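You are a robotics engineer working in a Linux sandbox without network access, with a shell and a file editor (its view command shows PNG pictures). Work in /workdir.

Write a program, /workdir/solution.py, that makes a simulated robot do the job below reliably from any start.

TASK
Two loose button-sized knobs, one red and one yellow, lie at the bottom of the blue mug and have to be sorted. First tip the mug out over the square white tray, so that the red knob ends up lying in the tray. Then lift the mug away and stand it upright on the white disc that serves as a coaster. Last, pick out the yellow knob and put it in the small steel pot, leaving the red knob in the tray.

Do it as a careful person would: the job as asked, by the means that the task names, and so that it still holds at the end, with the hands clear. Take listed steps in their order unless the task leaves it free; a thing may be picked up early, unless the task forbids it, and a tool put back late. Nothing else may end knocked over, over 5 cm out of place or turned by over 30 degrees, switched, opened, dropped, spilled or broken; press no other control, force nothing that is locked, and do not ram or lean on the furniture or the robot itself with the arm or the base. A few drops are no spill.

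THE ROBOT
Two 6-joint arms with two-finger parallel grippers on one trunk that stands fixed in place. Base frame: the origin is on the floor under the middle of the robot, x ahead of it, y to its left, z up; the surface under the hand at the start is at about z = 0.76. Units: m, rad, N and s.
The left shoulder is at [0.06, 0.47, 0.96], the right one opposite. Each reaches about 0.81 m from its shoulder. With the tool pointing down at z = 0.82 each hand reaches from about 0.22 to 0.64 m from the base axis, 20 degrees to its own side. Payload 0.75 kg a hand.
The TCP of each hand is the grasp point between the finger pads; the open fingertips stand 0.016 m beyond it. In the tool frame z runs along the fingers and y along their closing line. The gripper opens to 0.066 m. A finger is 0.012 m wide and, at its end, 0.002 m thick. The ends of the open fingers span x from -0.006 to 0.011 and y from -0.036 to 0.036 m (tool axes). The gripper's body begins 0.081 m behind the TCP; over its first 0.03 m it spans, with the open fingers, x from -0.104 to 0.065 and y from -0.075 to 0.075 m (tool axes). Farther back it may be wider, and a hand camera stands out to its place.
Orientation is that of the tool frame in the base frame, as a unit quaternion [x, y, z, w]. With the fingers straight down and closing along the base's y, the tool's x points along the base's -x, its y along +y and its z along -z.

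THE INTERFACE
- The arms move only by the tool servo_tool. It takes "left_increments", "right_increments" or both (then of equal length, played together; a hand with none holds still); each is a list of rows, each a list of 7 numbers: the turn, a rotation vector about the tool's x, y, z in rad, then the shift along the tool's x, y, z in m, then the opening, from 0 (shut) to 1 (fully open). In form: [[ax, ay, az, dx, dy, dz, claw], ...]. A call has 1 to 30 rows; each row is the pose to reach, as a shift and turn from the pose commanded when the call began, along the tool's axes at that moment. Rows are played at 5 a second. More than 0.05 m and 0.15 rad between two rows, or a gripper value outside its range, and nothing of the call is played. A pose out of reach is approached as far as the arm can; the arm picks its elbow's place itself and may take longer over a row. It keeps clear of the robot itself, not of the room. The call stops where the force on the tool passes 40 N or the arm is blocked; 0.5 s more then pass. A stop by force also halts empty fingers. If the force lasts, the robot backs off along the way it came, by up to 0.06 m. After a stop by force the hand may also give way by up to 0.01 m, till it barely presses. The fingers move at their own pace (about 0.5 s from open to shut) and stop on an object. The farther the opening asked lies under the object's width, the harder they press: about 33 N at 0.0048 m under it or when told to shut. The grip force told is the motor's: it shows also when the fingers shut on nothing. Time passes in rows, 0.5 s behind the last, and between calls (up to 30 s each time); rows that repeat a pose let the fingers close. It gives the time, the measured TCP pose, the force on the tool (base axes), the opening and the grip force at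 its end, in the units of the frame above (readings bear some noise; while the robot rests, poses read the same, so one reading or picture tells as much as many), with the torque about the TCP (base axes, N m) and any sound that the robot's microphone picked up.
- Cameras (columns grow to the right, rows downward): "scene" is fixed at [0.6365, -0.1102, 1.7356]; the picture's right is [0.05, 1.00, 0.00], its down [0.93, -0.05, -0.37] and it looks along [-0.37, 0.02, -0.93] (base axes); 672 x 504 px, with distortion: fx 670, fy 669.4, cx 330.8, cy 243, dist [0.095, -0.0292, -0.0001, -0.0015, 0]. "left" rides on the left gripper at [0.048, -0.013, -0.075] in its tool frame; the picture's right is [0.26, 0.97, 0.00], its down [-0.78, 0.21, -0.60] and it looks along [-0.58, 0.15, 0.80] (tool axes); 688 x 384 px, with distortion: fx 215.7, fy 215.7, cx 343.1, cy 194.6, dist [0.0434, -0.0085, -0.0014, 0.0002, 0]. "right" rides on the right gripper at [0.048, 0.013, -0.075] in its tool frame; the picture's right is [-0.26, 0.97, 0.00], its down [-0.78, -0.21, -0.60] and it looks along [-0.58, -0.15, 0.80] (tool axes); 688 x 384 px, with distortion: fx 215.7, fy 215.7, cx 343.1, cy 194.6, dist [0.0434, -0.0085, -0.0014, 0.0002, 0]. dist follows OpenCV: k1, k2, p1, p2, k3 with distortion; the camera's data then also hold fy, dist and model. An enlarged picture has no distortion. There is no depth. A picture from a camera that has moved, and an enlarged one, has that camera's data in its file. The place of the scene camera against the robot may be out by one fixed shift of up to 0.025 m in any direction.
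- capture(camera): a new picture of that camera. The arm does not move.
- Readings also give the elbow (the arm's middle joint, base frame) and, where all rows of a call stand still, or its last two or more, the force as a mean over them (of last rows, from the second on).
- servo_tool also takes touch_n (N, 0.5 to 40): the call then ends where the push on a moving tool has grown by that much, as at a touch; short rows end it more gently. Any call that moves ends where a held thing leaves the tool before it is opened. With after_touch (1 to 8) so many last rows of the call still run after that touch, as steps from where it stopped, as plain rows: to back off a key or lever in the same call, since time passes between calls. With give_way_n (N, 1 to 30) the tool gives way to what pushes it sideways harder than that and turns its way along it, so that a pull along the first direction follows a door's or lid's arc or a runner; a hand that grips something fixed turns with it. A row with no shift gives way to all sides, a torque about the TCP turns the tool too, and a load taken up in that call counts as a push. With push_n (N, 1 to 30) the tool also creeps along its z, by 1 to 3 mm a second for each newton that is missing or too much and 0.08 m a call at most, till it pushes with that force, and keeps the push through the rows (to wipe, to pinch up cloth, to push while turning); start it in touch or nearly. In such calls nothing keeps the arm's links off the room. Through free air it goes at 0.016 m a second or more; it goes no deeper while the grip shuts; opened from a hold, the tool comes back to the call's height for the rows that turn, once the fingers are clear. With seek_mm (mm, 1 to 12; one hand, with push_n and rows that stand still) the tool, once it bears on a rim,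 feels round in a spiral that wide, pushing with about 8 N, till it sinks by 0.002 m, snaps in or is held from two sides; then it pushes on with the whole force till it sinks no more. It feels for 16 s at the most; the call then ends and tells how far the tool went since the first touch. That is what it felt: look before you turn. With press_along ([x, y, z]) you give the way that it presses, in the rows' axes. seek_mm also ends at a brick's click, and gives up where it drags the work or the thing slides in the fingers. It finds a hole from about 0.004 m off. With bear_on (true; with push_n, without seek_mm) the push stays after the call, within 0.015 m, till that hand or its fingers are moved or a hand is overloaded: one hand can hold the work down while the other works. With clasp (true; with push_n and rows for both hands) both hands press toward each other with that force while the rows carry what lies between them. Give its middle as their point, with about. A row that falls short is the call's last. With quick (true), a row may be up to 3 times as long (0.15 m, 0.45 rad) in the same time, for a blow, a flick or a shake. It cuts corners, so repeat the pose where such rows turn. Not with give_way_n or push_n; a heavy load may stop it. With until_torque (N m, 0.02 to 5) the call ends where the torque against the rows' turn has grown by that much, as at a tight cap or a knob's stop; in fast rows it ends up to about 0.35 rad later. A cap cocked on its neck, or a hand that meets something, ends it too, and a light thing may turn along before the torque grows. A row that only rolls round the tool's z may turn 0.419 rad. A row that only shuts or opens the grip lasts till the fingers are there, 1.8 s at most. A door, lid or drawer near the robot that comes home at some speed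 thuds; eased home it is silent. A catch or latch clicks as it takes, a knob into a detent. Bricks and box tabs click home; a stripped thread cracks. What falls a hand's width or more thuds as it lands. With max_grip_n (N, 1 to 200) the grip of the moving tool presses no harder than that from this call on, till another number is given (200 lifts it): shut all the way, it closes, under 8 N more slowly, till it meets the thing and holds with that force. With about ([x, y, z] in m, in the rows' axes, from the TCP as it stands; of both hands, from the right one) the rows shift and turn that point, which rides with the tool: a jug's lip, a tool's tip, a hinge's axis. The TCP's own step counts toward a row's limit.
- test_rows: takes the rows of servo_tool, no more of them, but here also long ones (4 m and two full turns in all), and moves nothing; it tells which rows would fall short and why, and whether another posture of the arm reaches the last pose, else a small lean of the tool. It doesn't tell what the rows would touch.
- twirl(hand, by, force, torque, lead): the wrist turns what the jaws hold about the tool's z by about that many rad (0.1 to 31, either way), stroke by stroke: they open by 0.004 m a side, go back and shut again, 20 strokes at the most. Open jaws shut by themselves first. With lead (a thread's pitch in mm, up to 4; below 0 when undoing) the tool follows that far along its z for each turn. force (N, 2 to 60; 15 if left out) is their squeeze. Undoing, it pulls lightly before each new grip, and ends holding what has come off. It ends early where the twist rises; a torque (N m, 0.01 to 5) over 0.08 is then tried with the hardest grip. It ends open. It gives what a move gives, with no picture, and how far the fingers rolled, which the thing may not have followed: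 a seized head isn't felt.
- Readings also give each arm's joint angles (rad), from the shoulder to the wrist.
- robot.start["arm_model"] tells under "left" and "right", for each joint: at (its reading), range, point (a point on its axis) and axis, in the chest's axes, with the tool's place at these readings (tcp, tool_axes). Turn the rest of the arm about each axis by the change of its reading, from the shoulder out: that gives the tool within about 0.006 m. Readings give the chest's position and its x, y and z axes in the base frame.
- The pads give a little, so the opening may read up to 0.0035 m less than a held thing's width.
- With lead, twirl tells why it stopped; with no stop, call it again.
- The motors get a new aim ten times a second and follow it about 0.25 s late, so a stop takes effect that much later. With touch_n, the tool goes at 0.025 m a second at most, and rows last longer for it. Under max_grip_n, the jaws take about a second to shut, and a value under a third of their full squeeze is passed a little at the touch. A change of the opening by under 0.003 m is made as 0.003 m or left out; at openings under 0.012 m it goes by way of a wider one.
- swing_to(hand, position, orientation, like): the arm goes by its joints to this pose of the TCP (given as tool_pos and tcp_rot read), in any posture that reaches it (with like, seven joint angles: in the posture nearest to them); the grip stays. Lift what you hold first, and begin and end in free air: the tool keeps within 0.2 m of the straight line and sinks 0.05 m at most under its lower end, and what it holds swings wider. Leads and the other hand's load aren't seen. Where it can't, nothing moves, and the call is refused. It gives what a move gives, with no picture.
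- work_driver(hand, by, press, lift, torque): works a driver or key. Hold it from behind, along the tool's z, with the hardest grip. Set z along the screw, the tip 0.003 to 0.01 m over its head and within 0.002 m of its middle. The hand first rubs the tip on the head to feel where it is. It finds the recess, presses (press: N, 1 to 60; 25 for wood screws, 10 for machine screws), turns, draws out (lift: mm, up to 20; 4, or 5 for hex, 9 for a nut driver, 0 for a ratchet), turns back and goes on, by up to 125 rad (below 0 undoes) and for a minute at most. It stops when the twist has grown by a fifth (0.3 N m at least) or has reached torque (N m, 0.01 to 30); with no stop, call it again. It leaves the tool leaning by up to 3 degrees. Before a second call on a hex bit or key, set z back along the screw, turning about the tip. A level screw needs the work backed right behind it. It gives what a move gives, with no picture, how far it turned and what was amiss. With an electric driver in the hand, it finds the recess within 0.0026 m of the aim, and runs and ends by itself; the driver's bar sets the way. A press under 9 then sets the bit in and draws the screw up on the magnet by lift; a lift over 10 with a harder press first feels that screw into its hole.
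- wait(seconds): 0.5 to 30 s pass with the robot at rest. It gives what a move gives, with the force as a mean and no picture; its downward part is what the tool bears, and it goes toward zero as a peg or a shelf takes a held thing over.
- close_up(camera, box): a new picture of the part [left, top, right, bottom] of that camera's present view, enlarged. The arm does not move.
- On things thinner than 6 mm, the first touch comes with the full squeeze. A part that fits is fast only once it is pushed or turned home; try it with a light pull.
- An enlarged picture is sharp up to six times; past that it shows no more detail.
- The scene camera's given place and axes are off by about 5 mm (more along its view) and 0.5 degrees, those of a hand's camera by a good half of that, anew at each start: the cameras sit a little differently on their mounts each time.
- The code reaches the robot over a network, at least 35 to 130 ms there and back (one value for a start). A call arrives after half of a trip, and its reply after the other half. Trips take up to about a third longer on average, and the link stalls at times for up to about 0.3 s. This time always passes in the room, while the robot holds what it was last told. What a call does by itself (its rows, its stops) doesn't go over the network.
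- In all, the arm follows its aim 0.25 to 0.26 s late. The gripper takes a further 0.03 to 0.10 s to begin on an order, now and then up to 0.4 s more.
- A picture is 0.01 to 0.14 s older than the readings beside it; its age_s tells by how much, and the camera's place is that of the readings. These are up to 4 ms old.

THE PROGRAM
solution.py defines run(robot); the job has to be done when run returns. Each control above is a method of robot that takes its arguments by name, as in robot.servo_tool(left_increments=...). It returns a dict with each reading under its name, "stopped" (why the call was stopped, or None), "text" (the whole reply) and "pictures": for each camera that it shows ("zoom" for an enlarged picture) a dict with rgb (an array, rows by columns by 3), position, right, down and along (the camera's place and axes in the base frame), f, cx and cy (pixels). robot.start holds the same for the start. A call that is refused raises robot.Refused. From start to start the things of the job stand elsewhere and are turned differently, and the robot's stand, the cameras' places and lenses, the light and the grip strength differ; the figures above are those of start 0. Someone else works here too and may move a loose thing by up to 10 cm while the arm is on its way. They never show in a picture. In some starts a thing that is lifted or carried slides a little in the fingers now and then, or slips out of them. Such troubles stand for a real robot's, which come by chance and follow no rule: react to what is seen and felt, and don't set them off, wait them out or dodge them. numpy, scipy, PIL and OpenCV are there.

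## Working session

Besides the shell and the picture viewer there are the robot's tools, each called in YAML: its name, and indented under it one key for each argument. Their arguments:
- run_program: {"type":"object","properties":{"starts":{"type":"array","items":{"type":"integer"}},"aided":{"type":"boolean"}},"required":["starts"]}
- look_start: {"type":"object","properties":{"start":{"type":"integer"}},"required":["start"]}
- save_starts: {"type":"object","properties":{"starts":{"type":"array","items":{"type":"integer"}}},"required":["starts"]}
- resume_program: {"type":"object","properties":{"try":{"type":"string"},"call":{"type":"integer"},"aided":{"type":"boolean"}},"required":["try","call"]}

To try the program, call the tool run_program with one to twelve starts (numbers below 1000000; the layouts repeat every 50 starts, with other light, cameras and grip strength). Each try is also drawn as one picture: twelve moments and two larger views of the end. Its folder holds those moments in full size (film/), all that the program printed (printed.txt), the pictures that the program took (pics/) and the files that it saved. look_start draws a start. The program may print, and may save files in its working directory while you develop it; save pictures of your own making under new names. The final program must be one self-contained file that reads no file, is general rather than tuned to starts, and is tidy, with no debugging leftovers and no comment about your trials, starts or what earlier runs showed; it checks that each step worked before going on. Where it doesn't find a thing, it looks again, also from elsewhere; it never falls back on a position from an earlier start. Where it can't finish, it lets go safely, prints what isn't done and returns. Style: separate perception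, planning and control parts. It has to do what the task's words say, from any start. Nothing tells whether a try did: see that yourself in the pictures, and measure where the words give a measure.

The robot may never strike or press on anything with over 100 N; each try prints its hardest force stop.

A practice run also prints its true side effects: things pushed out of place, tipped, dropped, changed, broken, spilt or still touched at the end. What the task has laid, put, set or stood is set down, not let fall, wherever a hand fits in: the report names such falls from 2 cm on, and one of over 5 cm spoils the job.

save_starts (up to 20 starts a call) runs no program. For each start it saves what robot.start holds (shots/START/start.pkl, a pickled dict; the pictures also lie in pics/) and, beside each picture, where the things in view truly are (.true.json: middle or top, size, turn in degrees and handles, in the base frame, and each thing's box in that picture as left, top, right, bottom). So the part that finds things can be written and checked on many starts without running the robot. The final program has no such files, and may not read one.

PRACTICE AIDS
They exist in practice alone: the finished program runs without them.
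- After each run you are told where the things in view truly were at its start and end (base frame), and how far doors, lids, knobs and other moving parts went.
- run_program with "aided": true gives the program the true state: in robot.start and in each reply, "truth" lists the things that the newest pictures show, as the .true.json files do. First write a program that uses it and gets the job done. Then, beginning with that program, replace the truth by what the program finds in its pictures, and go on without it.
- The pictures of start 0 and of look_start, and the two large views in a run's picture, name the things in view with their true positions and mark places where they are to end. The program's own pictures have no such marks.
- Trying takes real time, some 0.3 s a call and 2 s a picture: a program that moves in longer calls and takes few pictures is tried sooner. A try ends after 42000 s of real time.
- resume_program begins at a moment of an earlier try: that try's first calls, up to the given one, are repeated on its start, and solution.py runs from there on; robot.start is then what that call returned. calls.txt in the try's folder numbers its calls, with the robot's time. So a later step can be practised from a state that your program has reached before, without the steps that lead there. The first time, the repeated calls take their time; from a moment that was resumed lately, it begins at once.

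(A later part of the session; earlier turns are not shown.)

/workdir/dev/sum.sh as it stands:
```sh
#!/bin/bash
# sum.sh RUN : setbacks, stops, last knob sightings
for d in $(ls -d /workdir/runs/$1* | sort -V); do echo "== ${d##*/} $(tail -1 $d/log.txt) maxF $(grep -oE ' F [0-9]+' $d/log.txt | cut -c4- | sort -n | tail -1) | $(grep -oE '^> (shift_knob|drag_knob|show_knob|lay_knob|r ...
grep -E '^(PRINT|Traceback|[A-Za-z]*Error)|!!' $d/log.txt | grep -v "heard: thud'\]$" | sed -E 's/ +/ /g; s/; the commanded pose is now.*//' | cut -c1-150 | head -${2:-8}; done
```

```bash
cd /workdir && dev/sum.sh 051 10; grep -nE '^> |PRINT' runs/051_start99/log.txt | head -40 | cut -c1-120; grep -n "look #" runs/051_start99/log.txt | head -14 | cut -c1-200; cat /tmp/e4.txt; sed -n 80,110p dev/wrap.py
```

```text
== 051_start49 END #132 t=222 maxF 35 | 
== 051_start99 END #202 t=368 maxF 29 | 
PRINT #57 t=90 Trying again: the left hand can't reach the mug.
PRINT #86 t=145 Trying again: the left hand can't reach the mug.
PRINT #115 t=200 Trying again: the left hand can't reach the mug.
PRINT #144 t=255 Trying again: the left hand can't reach the mug.
PRINT #173 t=309 Trying again: the left hand can't reach the mug.
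PRINT #201 t=362 Trying again: the left hand can't reach the mug.
PRINT #201 t=362 Stopping: dev: looping. Not done: tip the mug out over the tray; stand the mug on the disc; put the yellow knob in the pot.
== 051_start149 END #140 t=235 maxF 35 | 
 !! #89 t=161.5 stopped in row 2 (left hand): the force on the tool passed its limit at 40 N (the readings are from after the stop)
1:> survey #0 t=0.0
22:> calibrate #20 t=21.6 left
23:> confirm #20 t=21.6 tray
28:> calibrate #24 t=31.0 right
29:> confirm #24 t=31.0 tray
35:> tip_mug #29 t=43.4
36:> hold_mug #29 t=43.4
37:> take_mug #29 t=43.4 right
38:> locate #29 t=43.4 right mug
41:> close_in #31 t=47.3 right
50:> lift_mug #39 t=57.5 right
53:> set_mug_aside #41 t=60.4 right
54:> confirm #41 t=60.4 tray
56:> stand_mug #42 t=60.4 right
57:> check_hold #42 t=60.4 right
60:> confirm #45 t=70.4 tray
62:> check_hold #46 t=70.4 right
68:> leave_mug #52 t=76.6 right
71:> take_mug #54 t=80.0 left
72:> locate #54 t=80.0 left mug
76:PRINT #57 t=90 Trying again: the left hand can't reach the mug.
77:> recover #57 t=89.5
79:> tip_mug #58 t=96.4
80:> hold_mug #58 t=96.4
81:> recover_mug #58 t=96.4
82:> locate #58 t=96.4 left mug
85:> take_mug #60 t=100.8 right
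86:> locate #60 t=100.8 right mug
90:> close_in #63 t=112.2 right
97:> lift_mug #69 t=120.8 right
100:> set_mug_aside #71 t=123.7 right
101:> confirm #71 t=123.7 tray
103:> stand_mug #72 t=123.7 right
104:> check_hold #72 t=123.7 right
107:> confirm #74 t=125.7 tray
109:> check_hold #75 t=125.7 right
115:> leave_mug #81 t=131.7 right
118:> take_mug #83 t=135.2 left
119:> locate #83 t=135.2 left mug
123:PRINT #86 t=145 Trying again: the left hand can't reach the mug.
4:   look #3 scene ['tray', 'disc', 'mug', 'pot'] -> disc,mug,pot,tray,turn |  tray  11.6  -1.0  -0.1° disc  11.5  -0.8 pot  12.2   0.2 mug  12.3  -1.1  -1.2°  | mug 0.480 -0.439 0.807 t0 y-29 | knob 
5:   look #4 right ['tray', 'disc', 'mug', 'pot'] -> mug,tray |  tray   1.7  -2.2  -0.2° disc   1.9  -2.2 pot   3.0  -1.0 mug   2.0  -2.3  -1.3°  | mug 0.480 -0.439 0.807 t0 y-29 | knob 0.454 -0.425 0
6:   look #5 left ['disc', 'pot'] -> pot,tray |  tray   2.3   2.8  -0.3° disc   2.4   1.9 pot   3.5   2.4 mug   2.2   2.3  -1.3°  | mug 0.480 -0.439 0.807 t0 y-29 | knob 0.454 -0.425 0.775 t0 y-29 | k
8:   look #7 right ['disc'] -> pot,tray |  tray   2.0   2.8  -0.3° disc   1.9   1.7 pot   2.6   2.3 mug   1.7   2.0  -1.3°  | mug 0.480 -0.439 0.807 t0 y-29 | knob 0.454 -0.425 0.775 t0 y-29 | knob 0.
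10:   look #9 left ['disc'] -> pot,tray |  tray   2.4   2.4  -0.4° disc   2.4   1.4 pot   3.3   1.8 mug   2.1   1.7  -1.3°  | mug 0.480 -0.439 0.807 t0 y-29 | knob 0.454 -0.425 0.775 t0 y-29 | knob 0.
11:   look #10 scene ['disc'] -> disc,mug,pot,tray,turn |  tray   1.8   2.1  -0.2° disc   1.9   1.7 pot   3.2   2.4 mug   1.9   2.1  -1.3°  | mug 0.480 -0.439 0.807 t0 y-29 | knob 0.454 -0.425 0.775 t
13:   look #12 right ['disc'] -> mug,tray |  tray   1.2   1.4  -0.3° disc   1.2   1.0 pot   2.7   1.9 mug   0.7   1.6  -1.3°  | mug 0.480 -0.439 0.807 t0 y-29 | knob 0.454 -0.425 0.775 t0 y-29 | knob 
15:   look #14 left ['disc'] ->  |  tray   1.2   1.4  -0.3° disc   1.2   1.0 pot   2.7   1.9 mug   0.7   1.6  -1.3°  | mug 0.480 -0.439 0.807 t0 y-29 | knob 0.454 -0.425 0.775 t0 y-29 | knob 0.474 -0.
16:   look #15 scene ['disc'] -> disc,mug,pot,tray,turn |  tray   0.9   1.5  -0.3° disc   1.1   1.0 pot   2.6   1.9 mug   0.8   1.6  -1.3°  | mug 0.480 -0.439 0.807 t0 y-29 | knob 0.454 -0.425 0.775 t
18:   look #17 right ['disc'] -> disc,mug,tray |  tray   0.9   1.4  -0.3° disc   0.7   1.2 pot   2.4   1.9 mug   0.4   1.4  -1.3°  | mug 0.480 -0.439 0.807 t0 y-29 | knob 0.454 -0.425 0.775 t0 y-29 | 
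20:   look #19 left [] -> disc,pot |  tray   1.4   1.1  -0.3° disc   1.8   0.9 pot   2.5   1.4 mug   0.7   1.1  -1.3°  | mug 0.480 -0.439 0.807 t0 y-29 | knob 0.454 -0.425 0.775 t0 y-29 | knob 0.474 -
21:   look #20 scene [] -> disc,mug,pot,tray,turn |  tray   1.0   1.1  -0.3° disc   1.4   0.7 pot   2.6   1.5 mug   0.9   1.1  -1.4°  | mug 0.480 -0.439 0.807 t0 y-29 | knob 0.454 -0.425 0.775 t0 y-29
24:   look #21 scene ['tray'] -> disc,mug,pot,tray,turn |  tray   0.9   1.1  -0.3° disc   1.3   0.6 pot   2.7   1.5 mug   0.8   1.2  -1.4°  | mug 0.480 -0.439 0.807 t0 y-29 | knob 0.454 -0.425 0.775 t
30:   look #25 scene ['tray'] -> disc,mug,pot,tray,turn |  tray   0.1   1.5   0.0° disc   0.9   1.4 pot   2.3   2.2 mug   0.6   1.8  -1.3°  | mug 0.480 -0.439 0.807 t0 y-29 | knob 0.454 -0.425 0.775 t
cases 40 time med 5.9 max 28.8 fails [((49, 1), 'L no grip'), ((49, 4), 'L no grip'), ((49, 5), 'L no grip'), ((49, 8), 'L no grip')]
takeR   n=40 elbow min 1.16 p10 1.60 med 1.83 n<.8: 0 | height med 0.000 p90 0.000 max 0.000 n>.07: 0 worst (12, 4) (49, 1)
carry   n=40 elbow min 0.59 p10 0.90 med 1.19 n<.8: 2 | height med 0.050 p90 0.094 max 0.098 n>.07: 11 worst (11, 1) (16, 4)
takeL   n=36 elbow min 0.67 p10 0.98 med 1.03 n<.8: 1 | height med 0.000 p90 0.000 max 0.000 n>.07: 0 worst (0, 1) (38, 1)
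line    n=36 elbow min 0.77 p10 1.02 med 1.10 n<.8: 1 | height med 0.050 p90 0.056 max 0.058 n>.07: 0 worst (0, 1) (5, 4)
tilt    n=36 elbow min 0.99 p10 1.07 med 1.18 n<.8: 0 | height med 0.052 p90 0.068 max 0.070 n>.07: 1 worst (16, 8) (12, 5)
beyond  n=36 elbow min 1.13 p10 1.15 med 1.24 n<.8: 0 | height med 0.075 p90 0.096 max 0.111 n>.07: 25 worst (22, 5) (38, 4)
disc    n=36 elbow min 0.96 p10 1.01 med 1.10 n<.8: 0 | height med 0.060 p90 0.071 max 0.100 n>.07: 4 worst (16, 8) (0, 1)
carry mug middle beyond edge pct 0/10/25/50 [0.05 0.05 0.06 0.09] n<.03: 0 n<0: 0
line mug middle beyond edge pct 0/10/25/50 [0.05  0.05  0.06  0.079] n<.03: 0 n<0: 0
tilt mug middle beyond edge pct 0/10/25/50 [0.061 0.071 0.08  0.094] n<.03: 0 n<0: 0
beyond mug middle beyond edge pct 0/10/25/50 [0.064 0.083 0.097 0.119] n<.03: 0 n<0: 0
disc mug middle beyond edge pct 0/10/25/50 [0.061 0.073 0.084 0.104] n<.03: 0 n<0: 0
spot beyond edge [(np.float64(0.05), (0, 4)), (np.float64(0.05), (37, 1)), (np.float64(0.05), (37, 4)), (np.float64(0.05), (37, 5)), (np.float64(0.05), (37, 8))]
pinch elbow [(0.79, (22, 5)), (0.81, (0, 5)), (0.82, (0, 8)), (0.94, (38, 8)), (0.96, (20, 5)), (1.0, (0, 1)), (1.0, (11, 5)), (1.02, (20, 1))]
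hgap [0.036 0.04  0.104]
dgap [0.036 0.041 0.107]
miss [0.028 0.071 0.088]
lip [0.046 0.068 0.072]
    whole.World.__init__=winit
    said=Counter()
    def say(*a):
        log('PRINT #%d t=%.0f'%(spy.n,spy.t),*a);said[a[0]]+=1
        if said[a[0]]>5 and a[0].startswith('Try'): raise whole.Failure('dev: looping')
    whole.print=say
    wrapm(whole.World,'fit_fingers',lambda W,a,k,r,dt: log('   fingers #%d'%spy.n,a[0].reading.side,r,(W.state[W.slots[a[0].reading.side,'mount']]*1e3).round(1)))
    hc=whole.Job.held_colour
    def held_colour(j,h): r=hc(j,h);log('   held colour %.0f'%r,[round(k.yellowness) for k in j.world.knobs]);return r
    whole.Job.held_colour=held_colour
    return spy
```

```bash
cd /workdir && ls dev dev/src && cat dev/build.sh && cat dev/drv.py && wc -l dev/src/*.py && cat dev/src/e_job.py
```

```text
dev:
__pycache__
build.sh
chain_impl.py
core0.py
drop.py
drv.py
drv_drag.py
drv_drop.py
drv_keep.py
drv_knob.py
drv_res.py
e_knob.py
ed.py
errfit.py
exp.py
final_v1.py
final_v2.py
fing.py
fit0.py
fstat.py
knobset.pkl
layouts.py
lg.sh
lib.py
mk_knobset.py
mont.py
moves.py
pnp.py
regress.py
replay.py
res.json
s_knob.py
src
src_v2_backup
sum.sh
t_bias.py
t_cand.py
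t_chain.py
t_edges.py
t_fallen.py
t_finger.py
t_finger2.py
t_held.py
t_held2.py
t_held3.py
t_knob.py
t_knobcrop.py
t_knobview.py
t_layouts.py
t_rimbias.py
t_scene.py
t_seq.py
t_shape.py
t_track.py
t_truecam.py
t_world.py
v_knob.py
whole.py
wrap.py
x_stop.py

dev/src:
a_base.py
b_view.py
c_plan.py
d_control.py
e_job.py
#!/bin/bash
# concatenate parts
cd /workdir
cat dev/src/*.py > dev/whole.py
if [ "$1" = final ]; then cp dev/whole.py solution.py; fi
import sys; sys.path.insert(0,'/workdir/dev')
from wrap import *
import whole
def run(robot):
    robot=instrument(robot)
    try: whole.run(robot)
    except Exception: log(traceback.format_exc());print('CRASH')
    log('END #%d t=%.0f'%(robot.n,robot.t))
   183 dev/src/a_base.py
   859 dev/src/b_view.py
   478 dev/src/c_plan.py
   184 dev/src/d_control.py
   605 dev/src/e_job.py
  2309 total
# ======================================================================================
# The job
# ======================================================================================

# The tool's height over the table at which the fingers still clear the pot's rim.
POT_DEPTH = 0.049
# The least difference in yellowness that tells the knobs apart, in square millimetres.
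CLEAR_COLOUR = 20


class Job:
    """The steps of the job. Each looks before it acts and checks what came of it."""

    def __init__(self, robot):
        self.robot, self.world = robot, World()
        self.hands = {side: Hand(robot, self.world, side) for side in SHOULDER}
        self.left, self.right = self.hands["left"], self.hands["right"]
        self.cameras = Cameras(robot, self.world, self.hands)
        self.steps = {"find the things": self.survey, "tip the mug out over the tray": self.tip_mug,
                      "stand the mug on the disc": self.rest_mug, "put the yellow knob in the pot": self.sort_knobs}
        self.to_do = list(self.steps)
        # The way back from pouring, which the next step begins with.
        self.way_back = []
        self.mug_tipped, self.pourings = False, 0

    def work(self):
        setbacks = 0
        while self.to_do:
            try:
                self.steps[self.to_do[0]]()
                del self.to_do[0]
            except Setback as setback:
                setbacks += 1
                if setbacks > 14:
                    raise
                print("Trying again: %s." % setback)
                self.recover()

    def go_back(self, step, reason):
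        """Take the job up again at an earlier step."""
        self.to_do = list(self.steps)[list(self.steps.values()).index(step):]
        raise Setback(reason)

    def recover(self):
        """Take account of what has slipped, and draw the empty hands back."""
        for hand in self.hands.values():
            if hand.slipped:
                if hand.hold.name == "mug":
                    self.leave_mug(hand, 0.03)
                hand.hold = None
            if hand.hold is None:
                if hand.tool[2, 3] < TABLE + 0.16:
                    hand.follow([shifted(backed(hand.tool, 0.04), 0.03 * Z)], step=0.015)
                self.park(hand)

    def give_up(self):
        """Set down whatever is still held, and draw the hands back."""
        for hand in self.hands.values():
            if hand.hold and not hand.slipped:
                if hand.hold.name == "mug":
                    self.set_mug_aside(hand)
                else:
                    self.lay_knob(hand, 0.0)
        self.recover()

    # ---- moving and looking ----

    @staticmethod
    def lookout(side, x=0.23, y=0.32, z=1.17, lean=0.2, inward=0.3):
        """A pose high on a hand's own side, from which its camera overlooks the table."""
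        sign = np.sign(SHOULDER[side][1])
        return pose(pointing(-sign * inward, lean), [x, sign * y, z])

    def way(self, hand, goal, margin=0.025):
        return transit(Room(self.world), hand.side, hand.tool, goal, hand.points, margin)

    def travel(self, hand, goal):
        path = self.way(hand, goal)
        return path is not None and hand.follow(path, step=0.04)

    def park(self, hand):
        hand.opening = 0.0 if hand.hold else 1.0
        goal = self.lookout(hand.side)
        if np.linalg.norm((hand.tool - goal)[:3, 3]) > 0.05 and not self.travel(hand, goal):
            hand.follow([shifted(hand.tool, 0.1 * Z), goal])

    def make_room(self, hand):
        """Get the other arm out of this one's way."""
        self.park(self.left if hand is self.right else self.right)

    def survey(self):
        """Find all four things, from as many places as it takes."""
        for hand in self.hands.values():
            hand.follow([self.lookout(hand.side)], step=0.04)
        for place in (None, (0.26, 0.2, 1.12, 0.15, 0.0), (0.3, 0.36, 1.08, 0.0, 0.6), (0.22, 0.25, 1.2, 0.35, -0.2)):
            for name in ("right", "left", "scene") if place else ("scene", "right", "left"):
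                if place and name in self.hands:
                    self.hands[name].follow([self.lookout(name, *place)], step=0.04)
                self.cameras.look(name, *self.unconfirmed())
            if place and not self.unconfirmed():
                break
        if self.world.known != set(OUTLINES):
            raise Failure("not found: " + ", ".join(sorted(set(OUTLINES) - self.world.known)))
        for name in self.unconfirmed():
            self.locate(self.nearer_hand(self.world.place(name)), name)
        self.world.widen_free_span()
        for hand in (self.left, self.right):
            self.calibrate(hand)

    def calibrate(self, hand):
        """Let a hand's camera see its fingertips before the tray's white floor."""
        for choice in range(3):
            self.confirm("tray", self.others(hand), np.inf)
            tray = self.world.place("tray")
            target = tray + 0.05 * heading(bearing(SHOULDER[hand.side] - tray))
            if self.overlook(hand, target, 0.15, choice) and self.world.fit_fingers(self.cameras.picture(hand.side)):
                return

    def unconfirmed(self):
        return [name for name in OUTLINES if not self.world.confirmed(name)]

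    def overlook(self, hand, target, distance, choice=0):
        """Bring a point before a hand's camera; tells whether that could be done."""
        self.make_room(hand)
        hand.opening = 1.0
        options = list(vantages(self.world, hand.side, target, distance))
        return bool(options) and self.travel(hand, options[choice % len(options)])

    def locate(self, hand, name, distance=0.3):
        """Bring a thing before a hand's camera, looking from elsewhere if it isn't where it was."""
        turn_seen = name != "mug"
        for attempt in range(6):
            target = self.world.place(name) + 0.04 * Z
            arrived = self.overlook(hand, target, distance + 0.02 * attempt, attempt)
            seen = self.cameras.look(hand.side, name) if arrived else set()
            turn_seen |= "turn" in seen
            if not (name in seen and turn_seen):
                for other in self.others(hand):
                    turn_seen |= "turn" in self.cameras.look(other, *({name} - seen))
            if name in seen and turn_seen and level_length(self.world.place(name) - target) < 0.04:
                return
        raise Failure("the %s can't be found" % name)

    def others(self, hand):
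        """The cameras that a hand doesn't carry."""
        return ["scene"] + [side for side in self.hands if side != hand.side]

    def confirm(self, name, cameras, within=0.015):
        """Make sure, with as many of these cameras as it takes, that a thing hasn't been moved."""
        before = self.world.place(name)
        for camera in cameras:
            if name in self.cameras.look(camera, name) and self.world.confirmed(name):
                break
        if np.linalg.norm(self.world.place(name) - before) > within:
            raise Setback("the %s has been moved" % name)

    # ---- the mug ----

    def take_mug(self, hand, to_tip=False):
        """Pinch the mug's wall and lift it a little."""
        self.locate(hand, "mug")
        self.world.widen_free_span()
        grip = self.mug_grip(hand, to_tip)
        if grip is None:
            raise Setback("the %s hand can't reach the mug" % hand.side)
        self.lift_mug(hand, self.close_in(hand, grip, RIM_OPENING), grip)

    def lift_mug(self, hand, tool, grip):
        self.world.mug_handled = True
        if not 0.002 < hand.grip(0) < 0.009:
            hand.grip(RIM_OPENING)
            raise Setback("the fingers missed the mug's wall")
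        self.world.known.discard("mug")
        hand.hold = Hold("mug", grip)
        hand.move([shifted(tool, 0.03 * Z)], step=0.008)

    def mug_grip(self, hand, to_tip):
        return None if self.world.mug_fallen else plan_mug_grip(Room(self.world, without=["mug"]), hand.side, to_tip)

    def close_in(self, hand, grip, opening):
        """Bring the fingers astride the mug's wall, watching that it stays where it was. Returns the tool's pose."""
        planned = self.world.thing("mug")
        hand.opening = opening / FULL_OPENING
        for height in (0.075, 0.05):
            goal = backed(self.world.thing("mug") @ grip, height)
            hand.move(self.way(hand, goal) if height > 0.06 else [goal], 0.004)
            seen = self.cameras.look(hand.side)
            shift = twist_between(planned, self.world.thing("mug"))
            moved = np.linalg.norm(shift[3:]) > 0.02 or np.linalg.norm(shift[:3]) > 0.3
            if moved or ("mug" not in seen and height < 0.06):
                raise Setback("the mug is not where it was")
        tool = self.world.thing("mug") @ grip
        hand.move([backed(tool, 0.05)], 0.0025)
        hand.move([tool], step=0.012)
        hand.settle(tool, 0.003, tries=2)
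        return tool

    def check_hold(self, hand):
        """See how the mug sits in the fingers now; tells whether it is still held deep."""
        view = self.cameras.view(hand.side)
        grip = held_mug(view, self.world.mount(view), hand.hold.grip)
        if grip is not None:
            hand.hold = Hold("mug", grip)
        return grip is not None and grip[2, 3] < MUG_HEIGHT - 0.4 * RIM_DEPTH

    def leave_mug(self, hand, spread):
        """Take the mug to stand where the hand has last held it."""
        mug = hand.tool @ inverse(hand.hold.grip)
        standing = upright(apply(mug, MUG_HEIGHT / 2 * Z), bearing(mug[:3, 0]))
        self.world.assume("mug", standing, [spread, spread, 25 * spread])
        hand.hold = None

    def stand_mug(self, hand, spots, before_landing):
        """Carry the mug low to the first of these spots that allows it and leave it there; tells whether one does."""
        self.check_hold(hand)
        room, choices = Room(self.world), itertools.product(spots, (0.02, 0.008))
        ways = (plan_set_down(room, hand.side, hand.tool, hand.hold.grip, spot, margin) for spot, margin in choices)
        way = next(filter(None, ways), None)
        if way is None:
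            return False
        path, mug = way
        hand.move(path, step=0.02, angle=0.1)
        before_landing()
        self.check_hold(hand)
        tool = mug @ hand.hold.grip
        hand.move([backed(tool, 0.025)], 0.003)
        hand.move([backed(tool, 0.01)], step=0.007)
        hand.follow([backed(tool, -0.008)], step=0.004)
        hand.relax()
        self.leave_mug(hand, 0.006)
        hand.grip(RIM_OPENING)
        hand.follow([backed(hand.tool, 0.065)], step=0.015)
        return True

    def set_mug_aside(self, hand):
        """Stand the held mug on a free spot that both hands reach or, failing that, where it is."""
        cameras = self.others(hand)
        self.confirm("tray", cameras, np.inf)
        for camera in cameras if self.mug_tipped else []:
            self.spot_knobs(camera, lambda: self.world.inside("tray"))
        foot = (hand.tool @ inverse(hand.hold.grip))[:2, 3]
        spots = plan_handover(Room(self.world)) + [np.r_[foot, self.world.level(foot)]]
        if not self.stand_mug(hand, spots, lambda: self.confirm("tray", cameras)):
            raise Failure("there is no way to set the mug down")

    def raise_mug(self):
        """Take the fallen mug by its rim and stand it up. If no hand reaches its mouth, turn that round instead."""
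        options = plan_raisings(Room(self.world, without=["mug"]))
        if not options:
            return self.swivel_mug()
        side, place, slant = options[0]
        hand = self.hands[side]
        self.make_room(hand)
        self.close_in(hand, rim_grip(*place, slant), RIM_OPENING + rim_span(slant))
        for tool, width in raising_steps(self.world.thing("mug"), place, slant):
            hand.move([tool], step=0.006)
            hand.grip(width)
        self.lift_mug(hand, tool, rim_grip(*place))
        self.set_mug_aside(hand)

    def swivel_mug(self):
        options = plan_swivels(Room(self.world, without=["mug"]))
        if not options:
            raise Failure("the fallen mug can't be reached")
        side, path = options[0]
        hand = self.hands[side]
        self.make_room(hand)
        hand.opening = 1.0
        hand.move(self.way(hand, backed(path[0], 0.05)), 0.003)
        self.confirm("mug", [side])
        hand.move([shifted(tool, -0.012 * Z) for tool in path], step=0.008, angle=0.06)
        hand.move([shifted(path[-1], 0.05 * Z)], step=0.012)
        motion = path[-1] @ inverse(path[0])
        self.world.assume("mug", motion @ self.world.thing("mug"))

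    def recover_mug(self):
        """See where the mug has got to, and stand it up if it has fallen over."""
        for _ in range(5):
            self.locate(self.nearer_hand(self.world.place("mug")), "mug")
            if not self.world.mug_fallen:
                return
            self.raise_mug()
        raise Failure("the mug can't be stood up")

    def hold_mug(self, to_tip=False):
        """Have the mug in the left hand. If that can't reach it, the right hand first brings it nearer."""
        if self.left.hold:
            return
        if self.world.mug_handled and not self.right.hold:
            self.recover_mug()
        if self.right.hold or self.mug_grip(self.left, to_tip) is None:
            if not self.right.hold:
                self.take_mug(self.right)
            self.set_mug_aside(self.right)
        self.take_mug(self.left, to_tip)

    def ask_for_new_grip(self, hand):
        self.set_mug_aside(hand)
        raise Setback("the mug needs a new grip")

    def tip_mug(self):
        hand = self.left
        self.hold_mug(to_tip=True)
        self.confirm("tray", self.others(hand), np.inf)
        # A knob that has stayed in the mug needs a steeper slope.
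        further = 0.2 * min(self.pourings, 2)
        plan = self.check_hold(hand) and plan_tipping(Room(self.world), hand.side, hand.tool, hand.hold.grip, further)
        if not plan:
            self.ask_for_new_grip(hand)
        lining_up, tilting, beyond = plan
        hand.move(lining_up, step=0.02, angle=0.1)
        self.confirm("tray", self.others(hand))
        if not self.check_hold(hand):
            self.ask_for_new_grip(hand)
        self.mug_tipped = True
        hand.move(tilting, step=0.015, angle=0.055)
        hand.settle(tilting[-1], 0.004)
        hand.move(beyond[:8], angle=0.012)
        hand.move(beyond[8:], angle=0.03)
        self.robot.wait(seconds=1.0)
        self.pourings += 1
        self.way_back = [shifted(tool, 0.015 * Z) for tool in (tilting + beyond)[::-1]]

    def view_tray_from_right(self):
        """The pose farthest from the left arm in which the right hand's camera overlooks the tray."""
        options = vantages(self.world, "right", self.world.place("tray") + 0.1 * Z, 0.28)
        return min(options, key=lambda tool: tool[1, 3], default=self.lookout("right"))

    def knobs_are_out(self):
        """Whether both knobs show in the tray, to the cameras that the mug leaves free."""
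        seen = set()
        for camera, closer in (("right", False), ("scene", False), ("right", True)):
            if len(seen) < 2 and (not closer or self.travel(self.right, self.view_tray_from_right())):
                seen.update(self.spot_knobs(camera, lambda: self.world.inside("tray")))
                seen &= set(self.world.knobs)
        self.park(self.right)
        return len(seen) > 1

    def check_before_resting(self):
        """The mug is put away only once it has been emptied, or has been tipped a second time."""
        if self.pourings < 2 and not self.knobs_are_out():
            self.go_back(self.tip_mug, "the knobs don't both show in the tray")
        self.confirm("disc", ["scene", "left"])

    def mug_is_on_disc(self):
        world = self.world
        standing = "mug" in world.known and not world.mug_fallen
        return standing and level_length(world.place("mug") - world.place("disc")) < 0.014

    def rest_mug(self):
        hand, way_back, self.way_back = self.left, self.way_back, []
        if way_back:
            hand.follow(way_back, step=0.015, angle=0.055)
        if not self.mug_is_on_disc():
            self.hold_mug()
            self.confirm("disc", self.others(hand), np.inf)
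            if not self.stand_mug(hand, [self.world.coaster], self.check_before_resting):
                self.ask_for_new_grip(hand)
        self.locate(hand, "mug")
        self.confirm("disc", ["left", "scene"], np.inf)
        if not self.mug_is_on_disc():
            raise Setback("the mug is off the middle of the disc")

    # ---- the knobs ----

    def spot_knobs(self, camera, area):
        return self.world.note_knobs(self.cameras.knobs_in(camera, area))

    def nearer_hand(self, point):
        return self.left if point[1] > -0.05 else self.right

    def holds_knob(self, name):
        """Look into the pot or the mug for a knob."""
        for choice in range(3):
            self.locate(self.left, name)
            if self.overlook(self.left, self.world.place(name), 0.24, choice) and \
                    self.cameras.knobs_in("left", lambda: self.world.inside(name)):
                return True
        return False

    def inspect(self, knob, choice=0):
        """Look at a knob from close by; tells whether it was seen."""
        hand = self.nearer_hand(knob.centre)
        arrived = self.overlook(hand, knob.centre, 0.19, choice)
        return arrived and knob in self.spot_knobs(hand.side, lambda: self.world.around(knob))

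    def count_knobs(self):
        """Account for both knobs. Leaves those that lie in the open in the world; returns how many are in the pot."""
        world, sightings = self.world, Counter()

        def sure():
            """The knobs that have been seen twice; those seen once get a second look."""
            for knob in [knob for knob, count in sightings.items() if count == 1]:
                if knob in world.knobs and sum(sightings[other] > 1 for other in world.knobs) < 2:
                    sightings[knob] += 1 if self.inspect(knob) else -1
            return [knob for knob, count in sightings.most_common() if count > 1 and knob in world.knobs][:2]

        for hand in self.hands.values():
            self.park(hand)
        self.confirm("tray", ["scene", "right", "left"], np.inf)
        for camera in ("right", "left", "scene"):
            sightings.update(self.spot_knobs(camera, lambda: world.inside("tray")))
        potted = len(sure()) < 2 and self.holds_knob("pot")
        for corner in itertools.product((-0.06, 0.06), repeat=2):
            target = apply(world.thing("tray"), np.array([*corner, 0]))
            hand = self.nearer_hand(target)
            if len(sure()) + potted < 2 and self.overlook(hand, target, 0.27):
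                sightings.update(self.spot_knobs(hand.side, lambda: world.inside("tray")))
        world.knobs = sure()
        if len(world.knobs) + potted < 2 and self.holds_knob("mug"):
            self.go_back(self.tip_mug, "a knob is still in the mug")
        middles = [np.array([x, y, TABLE]) for x in (0.29, 0.46) for y in np.arange(-0.42, 0.5, 0.17)]
        likeliest = (world.place("tray") + world.place("pot")) / 2
        for middle in sorted(middles, key=lambda point: np.linalg.norm(point - likeliest)):
            hand = self.nearer_hand(middle)
            if len(sure()) + potted < 2 and self.overlook(hand, middle, 0.3):
                sightings.update(self.spot_knobs(hand.side, lambda: world.on_table(middle, 0.1)))
        world.knobs = sure()
        if len(world.knobs) + potted != 2:
            raise Setback("the two knobs can't be made out")
        return potted

    def colours_are_clear(self):
        return np.ptp([knob.yellowness for knob in self.world.knobs]) > CLEAR_COLOUR

    def sort_knobs(self):
        world = self.world
        for hand in self.hands.values():
            if hand.hold:
                self.lay_knob(hand, 0.0)
        for _ in range(8):
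            potted = self.count_knobs()
            for choice, knob in itertools.product((0, 4), [] if potted else list(world.knobs)):
                if not self.colours_are_clear():
                    self.inspect(knob, choice)
            if len(world.knobs) + potted != 2:
                continue
            red, *yellow = sorted(world.knobs, key=lambda knob: knob.yellowness)
            if potted and red.yellowness > CLEAR_COLOUR:
                raise Failure("the wrong knob is in the pot")
            if not world.in_tray(red.centre):
                self.shift_knob(red)
            elif yellow:
                self.pot_knob(yellow[0])
            elif self.mug_is_on_disc():
                return
            else:
                self.go_back(self.rest_mug, "the mug is no longer on the disc")
        raise Failure("the knobs can't be sorted")

    def pot_knob(self, knob):
        """Bring the knob that is taken for the yellow one to the pot, or at least nearer to that."""
        # Where two knobs touch, the colour of one may have been put down to the other.
        apart = np.ptp([other.centre for other in self.world.knobs], axis=0).max() > 0.03
        hand, clear = self.left, apart and self.colours_are_clear()
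        if not self.take_knob(hand, knob):
            return self.shift_knob(knob)
        if not clear:
            knob.yellowness = self.held_colour(hand)
            if knob.yellowness < CLEAR_COLOUR:
                return self.lay_knob(hand, knob.yellowness)
        self.confirm("pot", self.others(hand), np.inf)
        for _ in range(3):
            before = self.world.place("pot")
            way = plan_lowering(Room(self.world), hand.side, hand.tool, before + POT_DEPTH * Z, hand.points, 0.08)
            hand.move(way and way[0], 0.004, step=0.025, angle=0.12)
            seen = any("pot" in self.cameras.look(camera, "pot") for camera in [hand.side] + self.others(hand))
            if seen and np.linalg.norm(self.world.place("pot") - before) < 0.015:
                return self.leave_in_pot(hand, pose(way[1][:3, :3], self.world.place("pot") + POT_DEPTH * Z))
        self.lay_knob(hand, knob.yellowness)

    def shift_knob(self, knob):
        """Bring a knob to a clear spot in the tray, or drag it free if no hand can pinch it."""
        for hand in (self.left, self.right):
            if self.take_knob(hand, knob):
                return self.lay_knob(hand, knob.yellowness)
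        for hand in sorted(self.hands.values(), key=lambda hand: np.linalg.norm(knob.centre - SHOULDER[hand.side])):
            if self.drag_knob(hand, knob):
                return
        raise Setback("a knob can't be reached")

    def hover(self, hand, knob, plan):
        """Come to just short of the pose that `plan()` gives for a knob, correcting by sight.

        Returns that pose, or None if the plan gives none.
        """
        tool = plan()
        for _ in range(4):
            if tool is None:
                break
            self.make_room(hand)
            goal = backed(tool, 0.045)
            near = np.abs(twist_between(hand.tool, goal) / [0.2, 0.2, 0.2, 0.015, 0.015, 0.015]).max() < 1
            hand.move([goal] if near else self.way(hand, goal, 0.015), 0.002)
            if knob not in self.spot_knobs(hand.side, lambda: self.world.around(knob)):
                raise Setback("the knob is not where it was")
            before, tool = tool, plan()
            if tool is not None and distance_between(before, tool) < 0.003:
                break
        return tool

    def take_knob(self, hand, knob):
        """Pinch a knob and lift it a little; tells whether this hand has a way to."""
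        def plan():
            options = plan_knob_pinches(Room(self.world, without=[knob]), hand.side, knob)
            if not options:
                return None
            pinch = min(options[:4], key=lambda option: round(angle_between(hand.tool, option.axes), 2))
            hand.opening = pinch.opening / FULL_OPENING
            return knob_pinch(knob, pinch.axes, pinch.offset)

        tool = self.hover(hand, knob, plan)
        if tool is None:
            return False
        hand.move([backed(tool, 0.03)], 0.0015, step=0.01)
        hand.move([tool], step=0.007)
        hand.settle(tool, 0.002, tries=2)
        opening = hand.reading.width
        if not 0.012 < hand.grip(0) < 0.026:
            hand.grip(opening)
            raise Setback("the fingers missed the knob")
        self.world.knobs.remove(knob)
        hand.hold = Hold("knob", inverse(knob.place) @ tool)
        hand.move([backed(tool, 0.035)], step=0.01)
        if not any("tray" in self.cameras.look(camera) for camera in ["scene", *self.hands]):
            self.release_knob(hand, tool, 0.035)
            raise Setback("the tray came up with the knob")
        return True

    def drag_knob(self, hand, knob):
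        """Pull a knob into the open with shut fingertips; tells whether this hand has a way to."""
        def plan():
            options = plan_drags(Room(self.world, without=[knob]), hand.side, knob)[:3]
            return min(options, key=lambda option: round(angle_between(hand.tool, option[0]), 2), default=(None, None))

        if self.hover(hand, knob, lambda: plan()[0]) is None:
            return False
        first, last = plan()
        hand.opening = 0.0
        hand.move([shifted(first, 0.012 * Z)], 0.0015, step=0.01)
        hand.follow([shifted(first, -0.005 * Z), shifted(last, -0.005 * Z), shifted(last, 0.04 * Z)], step=0.004)
        return True

    def held_colour(self, hand):
        """How much yellower the held knob is than the other, seen afresh now that they are apart."""
        for other in self.world.knobs:
            other.yellowness = 0.0
        for camera in self.others(hand):
            self.spot_knobs(camera, lambda: self.world.inside("tray"))
        view = self.cameras.view(hand.side)
        colour = yellowness(view, self.world.mount(view), apply(inverse(hand.hold.grip), 1.2 * KNOB_POINTS))
        colour -= sum(other.yellowness for other in self.world.knobs)
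        return colour if abs(colour) > CLEAR_COLOUR else colour + self.show_knob(hand)

    def show_knob(self, hand):
        """Turn the underside of the held knob to the right hand's camera; returns the yellowness seen on it."""
        viewer, vantage = self.right, self.view_tray_from_right()
        hand.move(plan_showing(Room(self.world), hand.side, hand.tool, hand.points, apply(vantage, CAMERA_IN_TOOL)))
        self.travel(viewer, vantage)
        knob = apply(hand.tool @ inverse(hand.hold.grip), 2 * KNOB_POINTS)
        view = self.cameras.zoom(viewer.side, knob)
        colour = yellowness(view, self.world.camera(view), knob) if view else 0.0
        self.park(viewer)
        return colour

    def lay_knob(self, hand, colour):
        """Put the held knob down on a clear spot in the tray."""
        room = Room(self.world)
        spot = plan_clear_spots(room)[0]
        way = plan_lowering(room, hand.side, hand.tool, spot + (hand.load[:, 2].max() + 0.001) * Z, hand.points, 0.04)
        hand.move(way and way[0], 0.003, step=0.025, angle=0.12)
        self.release_knob(hand, way[1], 0.04)
        hand.move([backed(way[1], 0.04)], step=0.015)
        self.world.knobs.append(Knob(shifted(STANCES[0], spot), colour))

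    def release_knob(self, hand, tool, hover):
        """Go straight down to a pose and open the fingers a little."""
        hand.move([shifted(tool, hover * Z)], 0.002)
        hand.move([tool], step=0.01)
        hand.settle(tool, 0.002, tries=2)
        hand.hold = None
        hand.grip(hand.reading.width + 0.006)

    def leave_in_pot(self, hand, tool):
        """Let the knob go deep in the pot. The fingers come out shut, so that they can't catch on its rim."""
        self.release_knob(hand, tool, 0.075)
        if hand.grip(0) > 0.009:
            hand.move([shifted(tool, 0.01 * Z)])
            hand.grip(hand.reading.width + 0.007)
            hand.grip(0)
        hand.move([shifted(tool, 0.075 * Z)], step=0.015)


def run(robot):
    job, troubles = Job(robot), (Failure, robot.Refused, np.linalg.LinAlgError)
    try:
        job.work()
        for hand in job.hands.values():
            job.park(hand)
    except troubles as failure:
        print("Stopping: %s. Not done: %s." % (failure, "; ".join(job.to_do) or "draw the hands back"))
        try:
            job.give_up()
        except troubles as second:
            print("The hands could not be cleared: %s." % second)
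```

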